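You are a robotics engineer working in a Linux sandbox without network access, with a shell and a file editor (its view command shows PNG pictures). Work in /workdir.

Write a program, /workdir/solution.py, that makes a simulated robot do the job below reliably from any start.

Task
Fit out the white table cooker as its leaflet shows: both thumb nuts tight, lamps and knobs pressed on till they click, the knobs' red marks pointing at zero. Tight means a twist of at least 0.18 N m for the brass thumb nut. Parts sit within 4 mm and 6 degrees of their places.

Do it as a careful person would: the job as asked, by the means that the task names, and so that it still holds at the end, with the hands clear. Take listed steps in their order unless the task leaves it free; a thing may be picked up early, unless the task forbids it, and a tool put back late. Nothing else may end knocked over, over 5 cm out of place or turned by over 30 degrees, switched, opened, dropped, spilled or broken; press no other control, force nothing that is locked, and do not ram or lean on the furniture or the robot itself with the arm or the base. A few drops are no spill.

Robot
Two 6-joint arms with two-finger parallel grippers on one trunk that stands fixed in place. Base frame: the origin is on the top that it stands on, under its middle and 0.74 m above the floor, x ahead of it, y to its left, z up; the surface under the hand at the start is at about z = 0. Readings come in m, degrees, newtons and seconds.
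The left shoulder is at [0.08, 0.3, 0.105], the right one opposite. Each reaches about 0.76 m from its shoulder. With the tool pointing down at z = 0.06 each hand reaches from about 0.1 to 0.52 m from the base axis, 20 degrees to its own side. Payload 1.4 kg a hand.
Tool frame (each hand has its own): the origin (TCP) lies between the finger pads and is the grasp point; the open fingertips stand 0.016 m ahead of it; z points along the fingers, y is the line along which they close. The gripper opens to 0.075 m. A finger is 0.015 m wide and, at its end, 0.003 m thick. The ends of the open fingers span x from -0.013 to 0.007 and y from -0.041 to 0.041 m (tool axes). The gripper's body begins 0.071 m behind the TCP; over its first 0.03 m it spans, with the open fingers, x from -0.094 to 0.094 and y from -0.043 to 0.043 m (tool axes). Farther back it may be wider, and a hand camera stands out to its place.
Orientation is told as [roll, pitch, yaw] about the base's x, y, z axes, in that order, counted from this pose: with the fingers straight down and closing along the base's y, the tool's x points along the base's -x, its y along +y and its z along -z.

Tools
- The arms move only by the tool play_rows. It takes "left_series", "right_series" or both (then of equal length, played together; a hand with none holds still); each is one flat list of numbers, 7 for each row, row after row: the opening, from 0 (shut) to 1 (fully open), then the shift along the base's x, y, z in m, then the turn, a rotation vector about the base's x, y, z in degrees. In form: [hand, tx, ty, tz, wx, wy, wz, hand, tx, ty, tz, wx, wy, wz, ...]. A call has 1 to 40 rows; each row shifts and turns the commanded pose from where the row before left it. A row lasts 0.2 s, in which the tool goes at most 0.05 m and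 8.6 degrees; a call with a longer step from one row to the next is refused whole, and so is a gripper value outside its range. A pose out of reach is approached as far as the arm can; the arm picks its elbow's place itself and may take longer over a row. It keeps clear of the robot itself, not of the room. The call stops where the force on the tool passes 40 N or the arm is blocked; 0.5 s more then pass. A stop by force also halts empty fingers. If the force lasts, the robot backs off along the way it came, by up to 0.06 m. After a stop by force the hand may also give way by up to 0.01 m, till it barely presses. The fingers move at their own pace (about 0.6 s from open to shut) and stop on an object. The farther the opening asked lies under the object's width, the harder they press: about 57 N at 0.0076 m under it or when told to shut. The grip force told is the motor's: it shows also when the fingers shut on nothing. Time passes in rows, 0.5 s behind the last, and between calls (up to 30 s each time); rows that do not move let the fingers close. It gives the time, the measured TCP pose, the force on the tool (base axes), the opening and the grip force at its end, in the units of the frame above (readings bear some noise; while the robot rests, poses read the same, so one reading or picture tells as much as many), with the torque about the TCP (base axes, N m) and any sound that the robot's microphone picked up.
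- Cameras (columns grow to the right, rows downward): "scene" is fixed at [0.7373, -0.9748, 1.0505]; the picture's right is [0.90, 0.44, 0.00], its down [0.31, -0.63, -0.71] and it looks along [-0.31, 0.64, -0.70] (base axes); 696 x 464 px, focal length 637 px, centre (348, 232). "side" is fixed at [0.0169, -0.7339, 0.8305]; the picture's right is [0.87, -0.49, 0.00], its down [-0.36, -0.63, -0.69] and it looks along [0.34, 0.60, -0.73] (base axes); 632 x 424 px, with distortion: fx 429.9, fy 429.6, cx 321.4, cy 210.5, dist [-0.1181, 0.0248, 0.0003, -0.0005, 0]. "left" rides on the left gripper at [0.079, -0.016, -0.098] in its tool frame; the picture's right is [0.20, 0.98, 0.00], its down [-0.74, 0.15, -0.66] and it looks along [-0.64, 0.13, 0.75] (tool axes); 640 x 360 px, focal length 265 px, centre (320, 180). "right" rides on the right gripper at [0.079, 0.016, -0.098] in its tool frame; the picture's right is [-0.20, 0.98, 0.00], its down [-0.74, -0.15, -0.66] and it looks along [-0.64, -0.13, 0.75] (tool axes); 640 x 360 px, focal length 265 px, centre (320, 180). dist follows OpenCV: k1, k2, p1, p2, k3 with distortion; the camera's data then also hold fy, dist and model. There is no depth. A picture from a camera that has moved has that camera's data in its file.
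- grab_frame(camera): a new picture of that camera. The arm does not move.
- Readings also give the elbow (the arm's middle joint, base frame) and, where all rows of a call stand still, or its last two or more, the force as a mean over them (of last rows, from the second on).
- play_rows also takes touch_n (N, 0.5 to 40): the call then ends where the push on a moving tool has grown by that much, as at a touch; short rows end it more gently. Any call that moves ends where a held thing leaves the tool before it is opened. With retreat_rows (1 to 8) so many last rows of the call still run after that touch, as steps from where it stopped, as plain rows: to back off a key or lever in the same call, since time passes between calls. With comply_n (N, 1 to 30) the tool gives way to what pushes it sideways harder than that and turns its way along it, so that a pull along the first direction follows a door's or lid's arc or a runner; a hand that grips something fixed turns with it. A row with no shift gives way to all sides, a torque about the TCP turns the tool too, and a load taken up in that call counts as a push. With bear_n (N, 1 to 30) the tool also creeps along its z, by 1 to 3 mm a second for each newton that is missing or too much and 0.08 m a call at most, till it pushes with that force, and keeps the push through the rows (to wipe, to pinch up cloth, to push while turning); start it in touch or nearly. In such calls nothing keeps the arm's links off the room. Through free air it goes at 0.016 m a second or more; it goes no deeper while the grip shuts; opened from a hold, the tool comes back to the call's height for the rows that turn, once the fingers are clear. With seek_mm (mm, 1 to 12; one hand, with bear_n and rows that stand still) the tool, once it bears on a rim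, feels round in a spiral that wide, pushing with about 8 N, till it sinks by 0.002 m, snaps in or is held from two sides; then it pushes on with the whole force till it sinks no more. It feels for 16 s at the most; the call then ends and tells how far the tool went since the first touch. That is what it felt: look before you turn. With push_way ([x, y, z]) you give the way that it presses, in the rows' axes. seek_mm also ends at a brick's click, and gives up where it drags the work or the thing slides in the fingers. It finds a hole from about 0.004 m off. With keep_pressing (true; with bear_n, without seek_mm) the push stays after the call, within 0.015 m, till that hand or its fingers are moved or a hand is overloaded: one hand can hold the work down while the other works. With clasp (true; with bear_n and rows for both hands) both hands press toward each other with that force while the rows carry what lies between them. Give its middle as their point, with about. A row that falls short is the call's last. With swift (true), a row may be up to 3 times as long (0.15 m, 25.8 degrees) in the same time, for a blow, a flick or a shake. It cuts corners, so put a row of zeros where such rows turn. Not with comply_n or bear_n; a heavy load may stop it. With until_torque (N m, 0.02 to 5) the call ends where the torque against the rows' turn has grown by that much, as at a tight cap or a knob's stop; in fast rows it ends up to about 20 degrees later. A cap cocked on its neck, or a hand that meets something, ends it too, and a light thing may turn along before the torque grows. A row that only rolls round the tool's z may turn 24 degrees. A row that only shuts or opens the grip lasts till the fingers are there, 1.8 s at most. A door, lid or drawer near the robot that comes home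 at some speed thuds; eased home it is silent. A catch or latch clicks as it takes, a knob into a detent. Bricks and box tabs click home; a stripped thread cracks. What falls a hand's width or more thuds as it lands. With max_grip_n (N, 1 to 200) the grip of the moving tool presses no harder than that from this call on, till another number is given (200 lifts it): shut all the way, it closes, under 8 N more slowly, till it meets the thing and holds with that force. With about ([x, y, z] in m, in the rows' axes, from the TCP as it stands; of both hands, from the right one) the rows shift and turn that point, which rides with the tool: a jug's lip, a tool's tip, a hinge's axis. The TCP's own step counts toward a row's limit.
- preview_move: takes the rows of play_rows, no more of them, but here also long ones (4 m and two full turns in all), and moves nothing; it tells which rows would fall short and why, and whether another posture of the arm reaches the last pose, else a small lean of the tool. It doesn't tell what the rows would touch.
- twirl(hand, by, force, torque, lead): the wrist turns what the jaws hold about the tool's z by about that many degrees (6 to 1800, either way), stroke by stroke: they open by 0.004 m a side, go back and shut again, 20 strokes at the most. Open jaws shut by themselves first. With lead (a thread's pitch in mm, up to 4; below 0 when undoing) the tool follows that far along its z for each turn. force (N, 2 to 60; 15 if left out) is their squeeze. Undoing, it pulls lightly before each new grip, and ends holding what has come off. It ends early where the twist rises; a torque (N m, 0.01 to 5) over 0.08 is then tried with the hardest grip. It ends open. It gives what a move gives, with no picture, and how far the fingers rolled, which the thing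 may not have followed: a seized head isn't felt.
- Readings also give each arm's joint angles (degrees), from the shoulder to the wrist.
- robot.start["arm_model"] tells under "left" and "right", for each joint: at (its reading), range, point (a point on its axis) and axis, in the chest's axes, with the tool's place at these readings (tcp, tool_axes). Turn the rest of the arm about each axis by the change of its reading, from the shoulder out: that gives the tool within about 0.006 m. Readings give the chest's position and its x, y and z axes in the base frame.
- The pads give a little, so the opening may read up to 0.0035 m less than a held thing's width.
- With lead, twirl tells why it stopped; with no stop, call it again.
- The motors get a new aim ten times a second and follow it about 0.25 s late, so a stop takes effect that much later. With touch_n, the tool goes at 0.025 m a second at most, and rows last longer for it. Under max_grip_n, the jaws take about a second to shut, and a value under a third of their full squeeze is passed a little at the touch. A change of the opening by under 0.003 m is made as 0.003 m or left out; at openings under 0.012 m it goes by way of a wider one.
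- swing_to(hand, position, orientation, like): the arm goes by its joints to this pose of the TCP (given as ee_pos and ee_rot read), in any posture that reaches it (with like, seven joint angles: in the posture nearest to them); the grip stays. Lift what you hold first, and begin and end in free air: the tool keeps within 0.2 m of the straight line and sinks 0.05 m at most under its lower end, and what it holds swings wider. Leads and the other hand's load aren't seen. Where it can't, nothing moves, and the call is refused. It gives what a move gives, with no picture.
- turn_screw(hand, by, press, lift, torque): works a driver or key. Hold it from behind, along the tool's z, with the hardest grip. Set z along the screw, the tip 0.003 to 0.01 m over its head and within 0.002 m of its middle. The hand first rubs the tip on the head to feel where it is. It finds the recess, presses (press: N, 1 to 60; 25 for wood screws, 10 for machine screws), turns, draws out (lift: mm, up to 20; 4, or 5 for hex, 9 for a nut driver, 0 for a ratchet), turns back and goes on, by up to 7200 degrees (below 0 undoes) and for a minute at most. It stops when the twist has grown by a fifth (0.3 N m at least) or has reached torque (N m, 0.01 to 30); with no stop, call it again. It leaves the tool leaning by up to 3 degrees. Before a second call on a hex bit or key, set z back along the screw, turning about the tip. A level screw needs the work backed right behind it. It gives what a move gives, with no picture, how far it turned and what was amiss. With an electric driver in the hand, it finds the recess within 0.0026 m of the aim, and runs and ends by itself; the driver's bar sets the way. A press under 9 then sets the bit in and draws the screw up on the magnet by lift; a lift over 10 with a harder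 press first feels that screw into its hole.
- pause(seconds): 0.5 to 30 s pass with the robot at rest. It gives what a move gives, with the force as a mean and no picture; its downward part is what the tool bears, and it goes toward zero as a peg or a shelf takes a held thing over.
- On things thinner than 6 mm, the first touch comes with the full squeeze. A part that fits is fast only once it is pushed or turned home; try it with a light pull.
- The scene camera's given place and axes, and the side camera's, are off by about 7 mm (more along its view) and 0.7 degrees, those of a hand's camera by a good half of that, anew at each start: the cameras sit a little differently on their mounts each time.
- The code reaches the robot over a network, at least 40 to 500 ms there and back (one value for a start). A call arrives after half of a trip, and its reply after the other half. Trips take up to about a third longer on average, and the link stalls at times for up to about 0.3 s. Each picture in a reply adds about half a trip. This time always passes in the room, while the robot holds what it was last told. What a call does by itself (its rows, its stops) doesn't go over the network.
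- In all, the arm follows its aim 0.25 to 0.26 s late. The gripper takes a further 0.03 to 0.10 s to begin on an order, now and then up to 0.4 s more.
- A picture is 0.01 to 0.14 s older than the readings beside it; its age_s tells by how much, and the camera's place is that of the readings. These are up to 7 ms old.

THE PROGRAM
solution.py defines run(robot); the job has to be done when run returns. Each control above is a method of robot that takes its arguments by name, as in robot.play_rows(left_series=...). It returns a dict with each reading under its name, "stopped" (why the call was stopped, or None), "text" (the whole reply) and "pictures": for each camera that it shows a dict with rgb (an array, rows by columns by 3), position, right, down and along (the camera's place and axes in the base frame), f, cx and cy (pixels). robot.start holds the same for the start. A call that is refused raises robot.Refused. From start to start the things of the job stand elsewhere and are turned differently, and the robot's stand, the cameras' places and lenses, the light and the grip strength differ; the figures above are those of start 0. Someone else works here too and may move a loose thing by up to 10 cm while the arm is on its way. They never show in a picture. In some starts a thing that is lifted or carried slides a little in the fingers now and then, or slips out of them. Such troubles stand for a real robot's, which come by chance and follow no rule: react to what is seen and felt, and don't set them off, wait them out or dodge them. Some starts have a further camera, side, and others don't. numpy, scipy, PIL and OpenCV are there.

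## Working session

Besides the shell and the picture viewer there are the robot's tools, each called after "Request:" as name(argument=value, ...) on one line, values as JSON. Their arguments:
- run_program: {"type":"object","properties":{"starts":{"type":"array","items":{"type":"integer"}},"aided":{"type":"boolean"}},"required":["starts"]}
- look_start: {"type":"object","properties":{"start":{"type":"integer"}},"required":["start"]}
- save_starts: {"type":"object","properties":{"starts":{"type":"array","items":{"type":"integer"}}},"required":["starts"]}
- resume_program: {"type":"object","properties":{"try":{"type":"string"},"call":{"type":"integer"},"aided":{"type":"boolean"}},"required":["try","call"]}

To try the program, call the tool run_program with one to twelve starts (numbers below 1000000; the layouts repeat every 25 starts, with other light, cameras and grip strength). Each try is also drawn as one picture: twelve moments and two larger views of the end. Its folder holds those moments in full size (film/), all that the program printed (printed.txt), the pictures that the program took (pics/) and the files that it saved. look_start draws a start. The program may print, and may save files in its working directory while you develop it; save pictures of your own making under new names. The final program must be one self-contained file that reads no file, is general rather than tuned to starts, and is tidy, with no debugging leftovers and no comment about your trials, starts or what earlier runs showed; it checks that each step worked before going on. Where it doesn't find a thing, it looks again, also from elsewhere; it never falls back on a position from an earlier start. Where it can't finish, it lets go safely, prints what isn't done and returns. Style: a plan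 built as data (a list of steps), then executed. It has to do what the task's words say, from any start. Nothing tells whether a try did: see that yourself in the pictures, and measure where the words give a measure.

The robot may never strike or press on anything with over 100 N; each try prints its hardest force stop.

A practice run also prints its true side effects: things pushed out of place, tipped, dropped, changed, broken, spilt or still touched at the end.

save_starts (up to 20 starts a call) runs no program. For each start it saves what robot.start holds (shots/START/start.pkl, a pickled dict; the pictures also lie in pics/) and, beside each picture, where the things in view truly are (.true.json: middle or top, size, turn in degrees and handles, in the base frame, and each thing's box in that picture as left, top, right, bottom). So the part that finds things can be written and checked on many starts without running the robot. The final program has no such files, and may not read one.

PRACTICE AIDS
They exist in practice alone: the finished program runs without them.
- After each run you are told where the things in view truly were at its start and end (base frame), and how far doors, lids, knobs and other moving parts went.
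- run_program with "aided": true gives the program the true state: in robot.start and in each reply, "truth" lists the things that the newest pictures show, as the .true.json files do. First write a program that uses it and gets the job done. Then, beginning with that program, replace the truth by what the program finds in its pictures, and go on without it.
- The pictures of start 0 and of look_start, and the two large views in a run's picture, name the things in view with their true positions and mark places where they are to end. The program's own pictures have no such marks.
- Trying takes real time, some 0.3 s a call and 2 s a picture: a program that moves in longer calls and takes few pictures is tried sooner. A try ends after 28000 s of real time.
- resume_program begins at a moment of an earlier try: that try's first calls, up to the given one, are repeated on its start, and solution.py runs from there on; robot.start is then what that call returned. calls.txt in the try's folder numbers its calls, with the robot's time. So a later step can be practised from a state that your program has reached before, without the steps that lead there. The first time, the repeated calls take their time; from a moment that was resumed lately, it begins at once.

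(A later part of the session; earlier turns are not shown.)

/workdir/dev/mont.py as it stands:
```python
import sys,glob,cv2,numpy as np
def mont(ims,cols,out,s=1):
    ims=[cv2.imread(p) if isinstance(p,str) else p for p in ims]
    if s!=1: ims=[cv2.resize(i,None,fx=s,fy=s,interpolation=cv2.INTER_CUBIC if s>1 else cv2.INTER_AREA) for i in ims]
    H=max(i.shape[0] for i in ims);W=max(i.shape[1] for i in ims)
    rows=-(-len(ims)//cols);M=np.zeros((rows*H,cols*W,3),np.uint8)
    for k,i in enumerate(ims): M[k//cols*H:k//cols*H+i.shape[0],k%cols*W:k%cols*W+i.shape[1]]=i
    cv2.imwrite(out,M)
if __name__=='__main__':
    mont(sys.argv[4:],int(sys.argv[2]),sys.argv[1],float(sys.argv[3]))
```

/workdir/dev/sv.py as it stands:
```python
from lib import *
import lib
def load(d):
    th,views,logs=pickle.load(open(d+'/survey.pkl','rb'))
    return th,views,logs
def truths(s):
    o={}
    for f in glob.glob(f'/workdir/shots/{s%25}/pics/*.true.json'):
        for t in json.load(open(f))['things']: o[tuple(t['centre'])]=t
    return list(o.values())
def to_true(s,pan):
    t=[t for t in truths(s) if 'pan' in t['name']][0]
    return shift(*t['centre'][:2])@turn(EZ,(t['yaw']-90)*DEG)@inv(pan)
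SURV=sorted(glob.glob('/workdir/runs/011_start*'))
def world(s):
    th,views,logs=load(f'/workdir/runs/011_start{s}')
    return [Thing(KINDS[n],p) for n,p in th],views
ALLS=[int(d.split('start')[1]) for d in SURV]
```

```bash
cd /workdir; cat src/k_job.py
```

```text
# ------------------------------------------------------------------------------------------------
# Taking things up and putting them down
# ------------------------------------------------------------------------------------------------

class Handler(Bench):

    def holder(self):
        return next((hand for hand in self.hands if hand.held), None)

    def recover(self):
        """After a trouble: frees fingers that grip a fitted part, and feels whether a carried one is still there."""
        for hand in self.hands:
            if hand.held:
                hand.set_opening(0, max_grip_n=hand.held.kind.squeeze)
                if hand.width < 3 * MM:
                    thing, hand.held = hand.held, None
                    print(f"the {thing.kind.name} has slipped out of the {hand.name} hand")
                    self.rescan(hand.tool[:2, 3], (0.13, 0.13))
            elif hand.opening == 0 and hand.width > 4 * MM:
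                self.let_go(hand, hand.width)

    def fetch(self, slot, goal):
        """Takes up a part for a slot, first of all one that lies in the pan. Gives the hand that holds it."""
        def effort(thing):
            in_pan = np.all(np.abs(apply(inv(self.pan.pose), thing.middle)[:2]) < (0.14, 0.2))
            in_the_way = norm(thing.middle[:2] - goal[:2, 3]) < 2.5 * thing.kind.shape.reach
            return (norm(thing.middle - goal[:3, 3]) + (abs(thing.pose[2, 2]) < 0.99) + len(thing.failed_grasps)
                    - 1.5 * in_pan - 3 * (in_pan and in_the_way))

        thing = min(self.find(slot.kind), key=effort)
        if not thing.sure and abs(thing.pose[2, 2]) < 0.999:
            self.inspect(thing)
        planner = Planner(self.hands, slot, goal, Terrain(self.others(thing)))
        score, hand, grasp, width, play = planner.pick(thing.pose, thing.failed_grasps)
        if score < -2:
            thing.failed_grasps.append(np.eye(4))
            self.inspect(thing)
            raise Trouble(f"there is no room to take the {thing.kind.name}")
        terrain = self.make_way(hand)
        hand.opening = min((width + 2 * play) / hand.FULL_WIDTH, 1.0)
        hand.travel(backed(thing.pose @ grasp, HOVER), terrain, 15 * MM)
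        self.refresh(hand, thing)
        self.grip(hand, thing, grasp, width)
        return hand

    def refresh(self, hand, thing):
        """Takes a picture of a loose thing under the hand, and corrects its place by it."""
        others = self.others(thing)
        scene = Scene(hand.view(), others)
        firmness = firm_at(thing.kind, thing.pose, [3 * MM, 3 * MM, 0.3 * MM], [0.3 * DEG, 0.3 * DEG, 6 * DEG])
        fit = track(thing.kind, thing.pose, firmness, scene, others)
        if not fit or marks_belie(thing.kind, fit.pose, scene):
            self.inspect(thing)
            raise Trouble(f"the {thing.kind.name} lay otherwise than it had seemed")
        thing.pose = fit.pose

    def grip(self, hand, thing, grasp, width):
        """Comes down round a thing, shuts the fingers and lifts it."""
        tool = thing.pose @ grasp
        thing.failed_grasps.append(tool)
        thing.sure = False
        for attempt in range(3):
            near = backed(tool, 22 * MM)
            hand.follow([*hand.line(hand.tool, near, 2), *hand.line(near, tool)])
            if TRACE: trace("grip off", mmdeg(gap(inv(tool) @ hand.tool, np.eye(4))))
            if np.all(np.abs((inv(tool) @ hand.tool)[:3, 3]) < np.array([2, 2.5, 2]) * MM):
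                break
            hand.move(backed(hand.tool, HOVER), heed=0)
        else:
            raise Trouble(f"the fingers do not get down round the {thing.kind.name}")
        hand.set_opening(0, max_grip_n=thing.kind.squeeze)
        if TRACE: trace("width %.1f of %.1f force %.0f" % (hand.width / MM, width / MM, hand.reply[hand.name + "_grip_force"]), mmdeg(gap(inv(tool) @ hand.tool, np.eye(4))))
        if not -5 * MM < hand.width - width < 3 * MM:
            self.let_go(hand, max(width, hand.width))
            self.inspect(thing)
            raise Trouble(f"the fingers did not shut on the {thing.kind.name} as they should")
        off = gap(inv(tool) @ hand.tool, np.eye(4)) * [1, 0, 1, 0, 1, thing.kind.is_round]
        hand.held, hand.held_width = thing, hand.width
        hand.in_hand = hand.as_gripped = inv(grasp @ moved(np.eye(4), off))
        self.things.remove(thing)
        thing.failed_grasps.pop()
        hand.lift(HOVER)
        self.see_held(hand, hand.view())

    def see_held(self, hand, view):
        """Learns from a picture how the hand holds its part. Tells whether it was to be seen."""
        kind, scene = hand.held.kind, Scene(view, self.things)
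        pose = view.tool @ hand.as_gripped
        for looseness in (1, 3, 6):
            firmness = firm_in(view.tool, pose, np.array([1.5 * looseness, 0.4, looseness]) * MM,
                               np.array([1.5, 4 * looseness, 5 if kind.is_round else 1.5]) * DEG)
            fit = track(kind, pose, firmness, scene, self.things)
            if fit and (looseness == 1 or fit.merit > 0.5 and fit.count > 20):
                hand.in_hand = inv(view.tool) @ fit.pose
                if TRACE: trace("in hand", looseness, mmdeg(gap(hand.in_hand, hand.as_gripped)))
                if looseness > 1:
                    hand.as_gripped = hand.in_hand
                return True
        return False

    def let_go(self, hand, width):
        """Opens the fingers just enough and draws them away."""
        if hand.held:
            hand.held.pose = hand.tool @ hand.in_hand
            self.things.append(hand.held)
        hand.held = None
        hand.set_opening(width + 7 * MM)
        hand.move(backed(hand.tool, HOVER), last=0.25, heed=0)

    def put_down(self, hand, planner):
        """Puts the part down where it can be taken in a better way, or else back where it was."""
        thing, grasp = hand.held, inv(hand.in_hand)
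        quality, _, _, rest, release = planner.stopover(hand, grasp[None], np.array([hand.width]), np.ones(1))
        if TRACE: trace("stopover", quality, rest is not None and rest[:3, 3])
        if rest is None:
            rest = release = thing.pose
        hand.travel(shift(z=15 * MM) @ release @ grasp, self.make_way(hand), 15 * MM)
        hand.move(shift(z=-2.5 * MM) @ release @ grasp, heed=0)
        self.let_go(hand, hand.width)
        thing.pose, thing.sure = rest, True
        self.refresh(hand, thing)


# ------------------------------------------------------------------------------------------------
# The job
# ------------------------------------------------------------------------------------------------

class Job(Handler):
    TRIES, DABS = 12, 32
    CLUTCH_GRIP, TIGHT_TORQUE, WIDE = 13, 0.33, 14 * MM
    PUSHES = (8, 0), (14, 0), (19, 0), (23, 0), (15, 3), (20, 5), (27, 0), (25, 6)

    def __init__(self, robot):
        super().__init__(robot)
        self.done, self.snaps_before = set(), 0

    @property
    def snaps(self):
        return sum(hand.snaps for hand in self.hands)

    def execute(self, plan):
        """Works on the first step that is not done, until all are or one has failed too often."""
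        tries = collections.Counter()
        while self.open_steps(plan) and tries[self.open_steps(plan)[0]] < self.TRIES:
            step = action, *slots = self.open_steps(plan)[0]
            tries[step] += 1
            if TRACE: self.checkpoint(step, tries[step])
            try:
                self.recover()
                getattr(self, action)(*slots)
                self.done.add(step)
            except (Trouble, ValueError, IndexError) as trouble:
                print(f"{describe(step)}: {trouble}")
                if TRACE: trace("TROUBLE", trouble, "" if isinstance(trouble, Trouble) else traceback.format_exc())

    def open_steps(self, plan):
        return [step for step in plan if step not in self.done]

    def leave(self):
        """Puts down what is still held and takes both hands clear."""
        for _ in range(3):
            try:
                self.recover()
                hand = self.holder()
                if hand:
                    slot = next(slot for _, slot, *_ in PLAN if slot.kind is hand.held.kind)
                    self.put_down(hand, self.planner(slot))
                for hand in self.hands:
                    hand.park(Terrain(self.things))
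                return
            except Trouble as trouble:
                print(trouble)

    def part_in(self, slot):
        return next((thing for thing in self.things if slot and thing.slot is slot), None)

    def undo(self, slot, reason):
        """Counts a part as loose again, and its steps as not done."""
        thing = self.part_in(slot)
        thing.slot, thing.sure = None, False
        self.done = {step for step in self.done if slot not in step}
        self.inspect(thing)
        raise Trouble(f"the {slot.name} {reason}")

    def goal(self, slot):
        """A part's place, shifted along with the part that it goes on."""
        goal, host = self.pan.pose @ slot.place, self.part_in(slot.host)
        if host:
            goal[:2, 3] = (host.pose @ inv(slot.host.place) @ slot.place)[:2, 3]
        return goal

    def planner(self, slot):
        return Planner(self.hands, slot, self.goal(slot), Terrain(self.things))

    def fit(self, slot):
        """Brings a part to its place, by way of the bench if it has to be held otherwise."""
        for stopovers in range(4):
            hand = self.holder() or self.fetch(slot, self.goal(slot))
            planner = self.planner(slot)
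            quality = planner.rate_goals(hand, inv(hand.in_hand)[None], hand.width)[:, 0]
            if TRACE: trace("goal quality", quality.max().round(2))
            if quality.max() > planner.enough - 0.4 * stopovers and abs(hand.width - hand.held_width) < 3 * MM:
                break
            self.put_down(hand, planner)
        else:
            raise Trouble("the part cannot be held as its place needs")
        thing, (early, same) = hand.held, planner.endings[quality.argmax()]
        thing.pose, hand.in_hand, hand.as_gripped = (T @ inv(same) for T in (thing.pose, hand.in_hand, hand.as_gripped))
        above = shift(z=slot.engage + 20 * MM) @ self.goal(slot)
        hand.travel(above @ inv(hand.in_hand), self.make_way(hand), 15 * MM)
        self.snaps_before = self.snaps
        if not self.feel_in(hand, slot, early):
            thing.failed_grasps.append(thing.pose @ inv(hand.in_hand))
            self.put_down(hand, planner)
            self.inspect(thing)
            self.rescan(above[:2, 3], (0.08, 0.08), 3)
            raise Trouble("the part does not go into its place")
        self.let_go(hand, hand.width)
        thing.slot = slot
        self.confirm(slot, [hand.view()])

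    def aim(self, hand, slot):
        """Takes a picture of the held part over its place, and gives the frame that the part is to reach."""
        view = hand.view()
        seen = self.sight_pan(view, [Thing(hand.held.kind, view.tool @ hand.in_hand)])
        self.see_held(hand, view)
        return seen @ self.goal(slot)

    def feel_in(self, hand, slot, early):
        """Dabs the held part at its place, here and there, until it goes in. Tells whether it did."""
        kind, goal = hand.held.kind, self.aim(hand, slot)
        landings, drift, blocked, depth = [], np.zeros(3), 0, slot.engage - early
        for count in range(self.DABS):
            tip, mouth = hand.in_hand[:3, 3], shift(z=slot.engage) @ goal
            offset = next_offset([apply(tool, tip) - mouth[:3, 3] for tool in landings], slot.play)
            tool = shift(*offset - drift) @ mouth @ inv(hand.in_hand)
            away = apply(hand.tool, tip) - apply(tool, tip)
            if count == 0 or norm(away[:2]) > 4 * MM or away[2] < -3 * MM:
                hand.poise(tool, tip, 8 * MM)
            else:
                hand.ease_off(tip, max(8 * MM - away[2], 4 * MM))
            if TRACE: hover = apply(hand.tool, tip) - mouth[:3, 3]
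            hand.dab(tool, tip, min(8 * MM, depth + 3 * MM), not kind.is_round or not kind.spins)
            landings.append(hand.tool)
            landed = apply(hand.tool, tip) - mouth[:3, 3]
            if TRACE: trace("dab", count, "hover", (hover / MM).round(1), "aim", offset[:2] / MM, "landed", (landed / MM).round(1), (gap(hand.tool, tool)[3:] / DEG).round(1), hand.reply[hand.name + "_contact_force"])
            passed, blocked = landed[2] < -3 * MM, blocked + (landed[2] > 5.5 * MM)
            if passed:
                hand.move(shift(*landed[:2], early - 2.5 * MM) @ goal @ inv(hand.in_hand), heed=0)
            elif blocked > 4:
                break
            else:
                drift[:2] += (landed - offset)[:2].clip(-1.5 * MM, 1.5 * MM) * max(0.3, 1 / (count + 1.5))
            if passed or count % (2 if kind.mass else 6) == 0:
                goal = self.aim(hand, slot)
                high = (apply(hand.tool @ hand.in_hand, kind.feet) - apply(goal, kind.feet))[:, 2].max()
                if TRACE: trace("seen", mmdeg(gap(hand.tool @ hand.in_hand, goal)), "high %.1f early %.0f" % (high / MM, early / MM), "IN" * bool(high < early + depth / 2))
                if high < early + depth / 2:
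                    return True
        return False

    def offset_in(self, slot, view, sunk):
        """How far from its place a view shows a fitted part; None if it does not show it there."""
        thing, seen = self.part_in(slot), self.sight_pan(view)
        others, goal = self.others(thing), seen @ shift(z=-sunk) @ self.goal(slot)
        spread = np.array([0.8, 0.8, 2] if slot.travel else [3, 3, 0.2]) * MM
        twist = (12 if thing.kind is KNOB else 4) * DEG
        scene = Scene(view, others)
        fit = track(thing.kind, goal, firm_at(thing.kind, goal, spread, [0.3 * DEG, 0.3 * DEG, twist]), scene, others)
        if TRACE: trace("CHECK", slot.name, fit and mmdeg(gap(fit.pose, goal)))
        if not fit or marks_belie(thing.kind, fit.pose, scene):
            return None
        off = gap(fit.pose, goal)
        if norm(off[:2]) > 3 * MM or abs(off[2]) > 4 * MM or abs(off[5]) > 5 * DEG and not (thing.kind.spins or slot.host):
            return None
        thing.pose = inv(seen) @ fit.pose
        return off

    def confirm(self, slot, views, sunk=0.0):
        """Makes sure that a part sits in its slot, from these views or else from closer ones. Gives its offset."""
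        points = apply(self.goal(slot), slot.kind.feet[::12] * [1, 1, 0] + slot.kind.height * EZ)
        for closer in (False, True):
            views = self.look(points, 3, max(0.11, slot.kind.shape.reach)) if closer else views
            offsets = [off for off in (self.offset_in(slot, view, sunk) for view in views) if off is not None]
            if offsets:
                return np.median(offsets, 0)
        self.undo(slot, "does not sit in its place")

    def review(self, *slots):
        """Looks the fitted parts over once more."""
        for on_the_left in (False, True):
            own = [slot for slot in slots if (slot.place[1, 3] > 0) == on_the_left]
            views = self.look(np.array([apply(self.goal(slot), slot.kind.height * EZ) for slot in own]), 3, 0.14)
            for slot in own:
                self.confirm(slot, best_views(views, self.goal(slot)[:3, 3], 3, slot.kind.shape.reach), slot.travel)

    def press(self, slot):
        """Presses a part home with the shut fingertips, harder and harder and rocking it, until it snaps in."""
        thing = self.part_in(slot)
        tools = fingers_down(apply(thing.pose, slot.kind.height * EZ), (0, -15, 15)).reshape(-1, 4, 4)
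        terrain = Terrain(self.others(thing))
        quality = np.array([rate(hand, shift(z=-4 * MM) @ tools, 0, terrain, 0) - 0.4 * hand.arm.posture(tools)[:, 1]
                            for hand in self.hands])
        side, k = np.unravel_index(np.nanargmax(quality), quality.shape)
        hand = self.hands[side]
        for attempt in range(2):
            hand.opening = 0.0
            hand.travel(shift(z=20 * MM) @ tools[k], self.make_way(hand), 10 * MM)
            tool = self.sight_pan(hand.view()) @ tools[k]
            hand.move(shift(z=-2 * MM) @ tool, heed=0)
            for force, rocking in self.PUSHES:
                hand.push(force, rocking)
                if TRACE: trace("push", force, rocking, mmdeg(gap(hand.tool, tool)), hand.reply[hand.name + "_contact_force"])
                if self.snaps > self.snaps_before:
                    break
            hand.push(1)
            hand.lift(HOVER)
            snapped = self.snaps > self.snaps_before
            self.confirm(slot, [hand.view()], slot.travel * snapped)
            if snapped:
                return
        self.undo(slot, "does not snap in")

    def straddle(self, slot, tip, share):
        """Lowers open fingers round a fitted round part, at some share of the longest stroke that turns it clockwise.

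        Gives the hand and the postures of that stroke.
        """
        terrain, width = Terrain(self.others(self.part_in(slot))), slot.kind.widths[0]
        strokes = [(hand, tools[longest_run(rate(hand, tools, width, terrain, self.WIDE / 2, 10 * MM) > 0)])
                   for hand in self.hands for tools in fingers_down(tip, (0, -8, -16))]
        hand, tools = max(strokes, key=lambda stroke: len(stroke[1]) - 15 * tilt_of(stroke[1][:1]).sum())
        first = int(share * len(tools))
        hand.opening = (width + self.WIDE) / hand.FULL_WIDTH
        hand.travel(shift(z=25 * MM) @ tools[first], self.make_way(hand), 10 * MM)
        tools = self.sight_pan(hand.view()) @ tools
        hand.move(tools[first])
        if TRACE: trace("straddle", hand.name, len(tools) * 5, "tilt %.0f" % (tilt_of(tools[0]) / DEG), mmdeg(gap(hand.tool, tools[first])))
        return hand, hand.arm.posture(tools, hand.way)

    def clasp(self, hand, slot, force):
        hand.set_opening(0, max_grip_n=force)
        if abs(hand.width - slot.kind.widths[0]) > 4 * MM:
            self.let_go(hand, slot.kind.widths[0])
            self.undo(slot, "is not between the fingers")

    def point(self, slot):
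        """Turns a knob until its red mark points at zero."""
        for _ in range(5):
            off = self.confirm(slot, [], slot.travel * (("press", slot) in self.done))[5]
            if TRACE: trace("MARK OFF %.1f" % (off / DEG))
            if abs(off) < 2 * DEG:
                return
            axis = self.part_in(slot).pose[:3, 3]
            hand, _ = self.straddle(slot, axis + 6 * MM * EZ, 0.5)
            self.clasp(hand, slot, 15)
            about = shift(*apply(hand.tool, (FINGERTIP - 4 * MM) * EZ))
            before = hand.tool
            hand.move(about @ turn(EZ, -off) @ inv(about) @ hand.tool, heed=0)
            if TRACE: trace("turned", mmdeg(gap(hand.tool, before)), hand.torque)
            self.let_go(hand, hand.width + 4 * MM)
        self.undo(slot, "does not point at zero")

    def tighten(self, slot):
        """Runs a nut down with a grip so light that it slips once the nut is seated, then twists it tight."""
        hand, stroke = self.straddle(slot, apply(self.goal(slot), (6 * MM - slot.travel) * EZ), 0)
        width = slot.kind.widths[0]
        for count in range(int(3600 * DEG / np.ptp(stroke[:, 5])) + 1):
            self.clasp(hand, slot, self.CLUTCH_GRIP)
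            hand.follow(stroke, 1.25, heed=0, bear=2)
            seated = hand.torque > 0.13
            if TRACE: trace("stroke", count, hand.reply[hand.name + "_moment"], hand.reply[hand.name + "_contact_force"], "grip", hand.reply[hand.name + "_grip_force"], mmdeg(gap(hand.tool, hand.arm.tool(stroke[-1], hand.way))))
            hand.set_opening(width + self.WIDE)
            hand.follow(stroke[::-1], 1.25)
            if seated:
                break
        self.clasp(hand, slot, 200)
        gains = collections.deque(maxlen=3)
        while hand.q[5] > stroke[-1, 5] and (len(gains) < 3 or sum(gains) > 0.6 * DEG):
            gains.append(hand.twist(self.TIGHT_TORQUE))
            if TRACE: trace("twist %.2f" % (gains[-1] / DEG), hand.reply[hand.name + "_moment"], hand.reply[hand.name + "_contact_force"])
        tight = hand.torque > 0.8 * self.TIGHT_TORQUE and sum(gains) < 0.6 * DEG
        hand.play([hand.idle])
        self.let_go(hand, width + 7 * MM)
        if not tight:
            raise Trouble("the nut still turns")
        if self.confirm(slot, [], slot.travel)[2] > 2 * MM:
            raise Trouble("the nut is not down on the panel")


def describe(step):
    action, *slots = step
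    return f"{action} {slots[0].name if len(slots) == 1 else 'the fitted parts'}"


def run(robot):
    job = Job(robot)
    for _ in range(3):
        try:
            job.survey()
            break
        except Trouble as trouble:
            print(trouble)
    else:
        print("not done: the bench could not be surveyed, so nothing is fitted")
        return
    job.execute(PLAN)
    job.leave()
    for step in job.open_steps(PLAN):
        print("not done:", describe(step))
```

```bash
cd /workdir; cat dev/drive.py dev/lib.py dev/x2.py dev/t.sh dev/sub.py; ls dev; ls runs | tail -30
```

```text
# development driver: runs the job with tracing and checkpoints. cfg in dev/cfg.json:
# {"resume": "runs/x/ck_N.pkl", "steps": {start: [plan indices]}, "until": n, "cap": sim seconds}
from lib import *
import lib,traceback
from rec import Log
class Cap(BaseException): pass
def run(robot):
    cfg=json.load(open('/workdir/dev/cfg.json'));lib.TRACE=True;robot=Log(robot);DEV.robot=robot;DEV.out=open('trace.txt','w');t0=time.time()
    now=lambda: max(h.reply['t'] for h in job.hands)
    def checkpoint(job,step,n):
        i=PLAN.index(step)
        if n==1: pickle.dump((job,robot.n),open('ck_%02d.pkl'%i,'wb'))
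        trace('=====',i,describe(step),'try',n,'t %.0f real %.0f'%(now(),time.time()-t0))
        if now()>cfg.get('cap',1e9) or os.path.exists('/workdir/dev/STOP'): raise Cap
    Job.checkpoint=checkpoint
    start=os.getcwd().split('start')[-1]
    plan=[PLAN[i] for i in cfg.get('steps',{}).get(start,range(cfg.get('until',len(PLAN))))]
    try:
        if cfg.get('resume'):
            job,robot.n=pickle.load(open('/workdir/'+cfg['resume'],'rb'))
            for h in job.hands: h.robot=robot
        else:
            job=Job(robot);job.survey()
            pickle.dump(([(th.kind.name,th.pose) for th in job.things if th.kind not in PARTS+[REST]],job.views,[]),open('survey.pkl','wb'));del job.views
        try: job.execute(plan)
        except Cap: print('CAPPED')
        pickle.dump((job,robot.n),open('ck_end.pkl','wb'))
        if cfg.get('extra'): exec(open('/workdir/'+cfg['extra']).read(),{**lib.__dict__,'job':job,'robot':robot})
        job.leave()
        print('open',[PLAN.index(s) for s in job.open_steps(plan)])
    except Exception: traceback.print_exc(file=sys.stdout)
    trace('===== end')
    print('calls',robot.n,'sim %.0f real %.0f cpu %.0f'%(now(),time.time()-t0,time.process_time()))
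# loads the src modules into one namespace
import traceback,sys,glob,pickle,json,time,os; sys.path.insert(0,'/workdir/dev')
from mont import mont
for _f in sorted(glob.glob('/workdir/src/[a-z]_*.py')): exec(compile(open(_f).read(),_f,'exec'))
np.set_printoptions(precision=3,suppress=True,linewidth=170)
def bgr(i): return np.ascontiguousarray(i[...,::-1])
KINDS={k.name:k for k in [PAN,BOARD,RACK,REST,STAND,BENCH,*PARTS]}
def _kind(n): return KINDS[n]
SLOTS={s[1].name:s[1] for s in PLAN}
def _step(n): return SLOTS[n]
Kind.__reduce__=lambda s:(_kind,(s.name,))
Slot.__reduce__=lambda s:(_step,(s.name,))
Hand.__getstate__=lambda s:{k:v for k,v in s.__dict__.items() if k not in('robot',)}
DEV=type('D',(),dict(out=None,n=0,robot=None))
def mmdeg(s): return '['+' '.join('%.1f'%v for v in np.asarray(s)[:3]/MM)+' | '+' '.join('%.1f'%v for v in np.asarray(s)[3:]/DEG)+']'
def trace(*a):
    print('%4d'%(DEV.robot.n if DEV.robot else 0),*a,file=DEV.out or sys.stdout,flush=True)
def draw(view,things,s=1,col=(0,255,0)):
    im=bgr((view.image*view.arm.white).clip(0,255).astype(np.uint8))
    if s!=1: im=cv2.resize(im,None,fx=s,fy=s,interpolation=cv2.INTER_CUBIC)
    for th in things:
        sh,T=th.kind.shape,th.pose
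        k=sh.outline(apply(inv(T),view.eye))[0];X=apply(T,sh.points[k]);X=X[(X-view.eye)@view.frame[:3,2]>.02]
        for u in (view.project(X)+.5)*s-.5:
            if 0<=u[0]<im.shape[1]-1 and 0<=u[1]<im.shape[0]-1: im[int(u[1]+.5),int(u[0]+.5)]=col
    return im
def crop(w,things,X,half=.03,size=300):
    u=w.project(np.array(X));s=size/2/(half/max((X-w.eye)@w.frame[:3,2],.02)*w.focal)
    im=cv2.warpAffine(bgr((w.image*w.arm.white).clip(0,255).astype(np.uint8)),np.array([[s,0,size/2-u[0]*s],[0,s,size/2-u[1]*s]]),(size,size),flags=cv2.INTER_CUBIC)
    for th in things:
        sh,T=th.kind.shape,th.pose
        for p in (w.project(apply(T,sh.points[sh.outline(apply(inv(T),w.eye))[0]]))-u)*s+size/2:
            if 0<=p[0]<size-1 and 0<=p[1]<size-1: im[int(p[1]+.5),int(p[0]+.5)]=(0,255,0)
    return im
def show(view,things,close=True):
    if not DEV.out: return ''
    DEV.n+=1;os.makedirs('dbg',exist_ok=True)
    im=crop(view,things,things[0].middle,things[0].kind.shape.reach+.014,280) if close and things[0].kind.shape.reach<.05 else draw(view,things)
    cv2.putText(im,str(DEV.n),(3,14),0,.5,(0,255,255),1);cv2.imwrite('dbg/%d.jpg'%DEV.n,im,[cv2.IMWRITE_JPEG_QUALITY,92]);return '#%d'%DEV.n
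# after the plan: how much more the last tightened nut takes
if ('tighten',NUT_SLOTS[0]) in job.done:
    slot=NUT_SLOTS[0]
    hand,stroke=job.straddle(slot,apply(job.goal(slot),(6*MM-slot.travel)*EZ),0);job.clasp(hand,slot,200)
    for M in (.15,.25,.33,.45,.6,.8,1.0):
        g=[hand.twist(M)/DEG for k in range(8)];trace('EXTRA',M,np.round(g,2),hand.reply[hand.name+'_moment'])
    hand.play([hand.idle]);job.let_go(hand,.033)
# t.sh run-glob from-step [lines] [extra exclusion]: filtered trace
f=$(ls -d /workdir/runs/$1 | tail -1)/trace.txt
awk -v s="===== $2 " 'index($0,s){p=1} p' $f | grep -v "${4:-pan sup\|in hand}" | head -${3:-40} | cut -c1-${W:-210}
def sub(f,a,b,n=1):
    s=open('/workdir/src/'+f).read(); assert s.count(a)>=1,(f,a); assert n==0 or s.count(a)==n,(f,a,s.count(a)); open('/workdir/src/'+f,'w').write(s.replace(a,b))
__pycache__
ba.py
ba2.py
bun.py
bun2.py
c2.py
cal.py
cfg.json
data.py
drive.py
e14.py
exp14.py
exp7.py
fing.py
fric.pkl
fric.py
hand0.py
jl.py
kfit.py
kfit2.py
kfit3.py
kin0.py
l1.py
lib.py
m.py
mont.py
p.py
p1.py
pan0.py
q1.py
q2.py
q3.py
q4.py
q5.py
rec.py
s1.py
s2.py
s2.sh
s3.py
show.py
st2.py
st3.py
stats.py
sub.py
sv.py
t.sh
t1.py
t10.py
t11.py
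t2.py
t3.py
t4.py
t5.py
t6.py
t7.py
t8.py
t9.py
txt.py
v7.py
x1.py
x2.py
013_start51
013_start52
013_start53
013_start56
013_start57
013_start58
013_start61
013_start62
013_start65
013_start67
013_start69
013_start73
014_start51
014_start52
014_start53
014_start56
015_start76
015_start81
015_start82
015_start83
015_start86
015_start87
016_start81
017_start76
017_start81
017_start82
017_start83
017_start87
017_start88
017_start89
```

```bash
cd /workdir; cat dev/m.py dev/p.py dev/rec.py
```

```text
# montage of debug crops: run-dir cols scale numbers...
import sys; sys.path.insert(0,'/workdir/dev')
from mont import mont
import glob
d=glob.glob('/workdir/runs/'+sys.argv[1])[0];N=[]
for a in sys.argv[4:]:
    N+=list(range(int(a.split('-')[0]),int(a.split('-')[-1])+1))
mont([f'{d}/dbg/{n}.jpg' for n in N],int(sys.argv[2]),'/workdir/v/a.png',float(sys.argv[3]))
# full pictures of a run by call number: run cols scale calls...
import sys,glob; sys.path.insert(0,'/workdir/dev')
from mont import mont
import cv2,numpy as np,rec
d=glob.glob('/workdir/runs/'+sys.argv[1])[0];L=[e for e in rec.read(d,False) if 'refused' not in e[2]];F=[]
for n in map(int,sys.argv[4:]):
    p=list(L[n][2]['pictures'].values())[0];i=cv2.imdecode(p['rgb'],1)[...,::-1]
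    i=np.ascontiguousarray((255*(i/255.)**.65).astype(np.uint8));F.append('/tmp/p%d.png'%n);cv2.imwrite(F[-1],i)
mont(F,int(sys.argv[2]),'/workdir/v/a.png',float(sys.argv[3]))
# logging wrapper round the robot (development only)
import pickle,cv2,numpy as np,time
class Log:
    def __init__(s,robot,path='log.pkl'):
        s._r=robot;s.start=robot.start;s.Refused=robot.Refused;s._f=open(path,'wb');s.n=0;s._put('start',{},robot.start)
    def _put(s,n,k,r):
        r=dict(r)
        if 'pictures' in r: r['pictures']={c:{**p,'rgb':cv2.imencode('.png',np.asarray(p['rgb']),[cv2.IMWRITE_PNG_COMPRESSION,1])[1]} for c,p in r['pictures'].items()}
        pickle.dump((n,k,r),s._f);s._f.flush()
    def note(s,**k): s._put('note',k,{})
    def __getattr__(s,n):
        def f(**k):
            try: r=getattr(s._r,n)(**k)
            except s.Refused as e: s._put(n,k,{'refused':str(e)});raise
            s.n+=1;s._put(n,k,r);return r
        return f
def read(d,pics=True):
    out=[]
    with open(d+'/log.pkl','rb') as f:
        while True:
            try: n,k,r=pickle.load(f)
            except Exception: break
            if pics:
                for p in r.get('pictures',{}).values(): p['rgb']=cv2.imdecode(p['rgb'],1)
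            out.append((n,k,r))
    return out
```

```bash
cd /workdir; cat dev/s2.py; cat dev/kfit.py | head -5; ls runs/017_start82 runs/017_start82/pics | head -60; ls shots | head -40; head -30 v/layouts.txt | cut -c1-250
```

```text
from sv import *
args=[a for a in sys.argv[1:] if a!='v'];lib.TRACE=1+('v' in sys.argv)
RES={}
for s in list(map(int,args)) or ALLS:
    th,views=world(s);pan=th[0].pose;M=to_true(s,pan);t=time.time()
    want=[PANEL,*[ELEMENT,REGULATOR,NUT,KNOB]*2,*[SPRING]*6,*LAMPS.values(),CAPACITOR,TERMINAL]
    F=search(want,views,th,pan[:2,3]+[-0.03,0],(.23,.56));RES[s]=[(f.kind.name,f.pose) for f in F]
    for f in F: want.remove(f.kind)
    print(s,'%.1fs'%(time.time()-t),'missing',[k.name for k in want]);TR=truths(s);errs=[]
    mid=lambda f:f.middle if f.kind is not ELEMENT else apply(f.pose,[-.012,0,.0145])
    pairs=[(m,np.array(min(TR,key=lambda t:norm(t['centre']-m))['centre'])) for m in (apply(M,mid(f)) for f in F)];pairs=[p for p in pairs if norm(p[0]-p[1])<.007]
    c=apply(M,pan[:3,3]);a=np.median([np.cross(p-c,q-p)[2]/norm(p-c)**2 for p,q in pairs]);M=shift(*c)@turn(EZ,a)@shift(*-c)@M
    for f in F:
        m=apply(M,f.middle if f.kind is not ELEMENT else apply(f.pose,[-.012,0,.0145]));tr=min(TR,key=lambda t:norm(t['centre']-m));e=(m-tr['centre'])/MM;tilt=math.acos(f.pose[2,2].clip(-1,1))/DEG
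        line='  %-16s'%f.kind.name+str((m/MM).round())+' tilt %.0f yaw %.0f'%(tilt,yaw_of(M@f.pose)/DEG)+' sup %.2f mean %.1f'%(f.support,f.mean)
        if norm(e)<18:
            t2=min(tilt,180-tilt) if f.kind in(SPRING,CAPACITOR) else tilt
            dy=wrap(yaw_of(M@f.pose)-(tr['yaw']-(180 if f.kind is ELEMENT else 90))*DEG,2*math.pi/(2 if f.kind in(CAPACITOR,TERMINAL) else 1))/DEG if tr['tilt']<5 and not f.kind.spins else 0
            errs.append(e)
            if f.support<.5 or norm(e)>2.5 or abs(t2-tr['tilt'])>5 or abs(dy)>6 or f.kind.name.split()[-1] not in tr['name']: print(line,'BAD',tr['name'],e.round(1),tr['tilt'],round(dy))
        elif f.kind not in(NUT,KNOB,*LAMPS.values()): print(line,'FALSE')
        elif tilt>1 or f.support<.55: print(line)
    pickle.dump(RES[s],open(f'/tmp/RES{s}.pkl','wb'))
from pan0 import *
from scipy.optimize import least_squares
P,VV=pickle.load(open('/tmp/ba2.pkl','rb'))
st=pickle.load(open('shots/0/start.pkl','rb'));kin={h:Kin(st,h) for h in HANDS}
def mount(h):
runs/017_start82:
calls.txt
ck_08.pkl
ck_09.pkl
ck_13.pkl
ck_22.pkl
ck_23.pkl
ck_24.pkl
ck_25.pkl
ck_26.pkl
ck_27.pkl
ck_end.pkl
dbg
film
film.png
log.pkl
pics
printed.txt
solution.py
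survey.pkl
trace.txt

runs/017_start82/pics:
000_left.json
000_left.png
000_right.json
000_right.png
000_scene.json
000_scene.png
000_side.json
000_side.png
007_right.json
007_right.png
010_right.json
010_right.png
012_right.json
012_right.png
015_right.json
015_right.png
018_right.json
018_right.png
020_right.json
020_right.png
023_right.json
023_right.png
026_right.json
026_right.png
029_right.json
029_right.png
031_right.json
031_right.png
034_right.json
034_right.png
037_right.json
037_right.png
039_right.json
039_right.png
042_right.json
042_right.png
044_right.json
0
1
10
11
12
13
14
15
16
17
18
19
2
20
21
22
23
24
3
4
5
6
7
8
9
--- 0
  ss thumb nut: 359 244 15 y-90   | 
  control knob: 381 354 17 y90   | 
  ontrol panel: 131 -10 26 y90   | 
  oker element: 229 -345 23 y180   | 240 390 23 y-92   | 
  gy regulator: 449 328 32 y90   | 463 388 32 y111   | 
  rminal block: 436 266 18 y138   | 
  pport spring: 277 -455 10 y159   | 349 -421 18 y59   | 368 -355 18 y-138   | 410 -377 18 y119   | 449 -426 18 y131   | 465 -370 18 y-118   | 
  or capacitor: 303 255 19 y-132   | 
  e cooker pan: 335 -5 27 y88   | 
--- 1
  ss thumb nut: 406 304 15 y150   | 
  control knob: 381 404 17 y90   | 
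  ontrol panel: 140 16 26 y86   | 
  oker element: 229 -295 23 y180   | 229 380 23 y180   | 
  gy regulator: 454 401 32 y-170   | 462 465 32 y-52   | 
  rminal block: 456 304 18 y90   | 
  pport spring: 355 -347 18 y-158   | 357 -202 18 y-101   | 358 -290 18 y177   | 398 -417 7 y174 T90  | 431 -298 18 y26   | 493 -343 7 y88 T90  | 
  or capacitor: 275 513 8 y-2 T90  | 
  e cooker pan: 346 56 27 y90   | 
--- 2
  ss thumb nut: 359 244 15 y-90   | 
  control knob: 392 348 17 y130   | 
  ontrol panel: 131 -10 26 y90   | 
  oker element: 229 -345 23 y180   | 229 330 23 y180   | 
  gy regulator: 449 328 32 y90   | 469 433 32 y-150   | 
  rminal block: 486 240 16 y166 T15  | 
  pport spring: 348 -377 18 y158   | 404 -236 10 y44   | 460 -434 18 y17   | 467 -336 18 y-89   | 485 -392 10 y-46   | 486 -239 10 y45   | 
  or capacitor: 407 248 19 y90   | 
  e cooker pan: 326 -10 27 y90   | 
```

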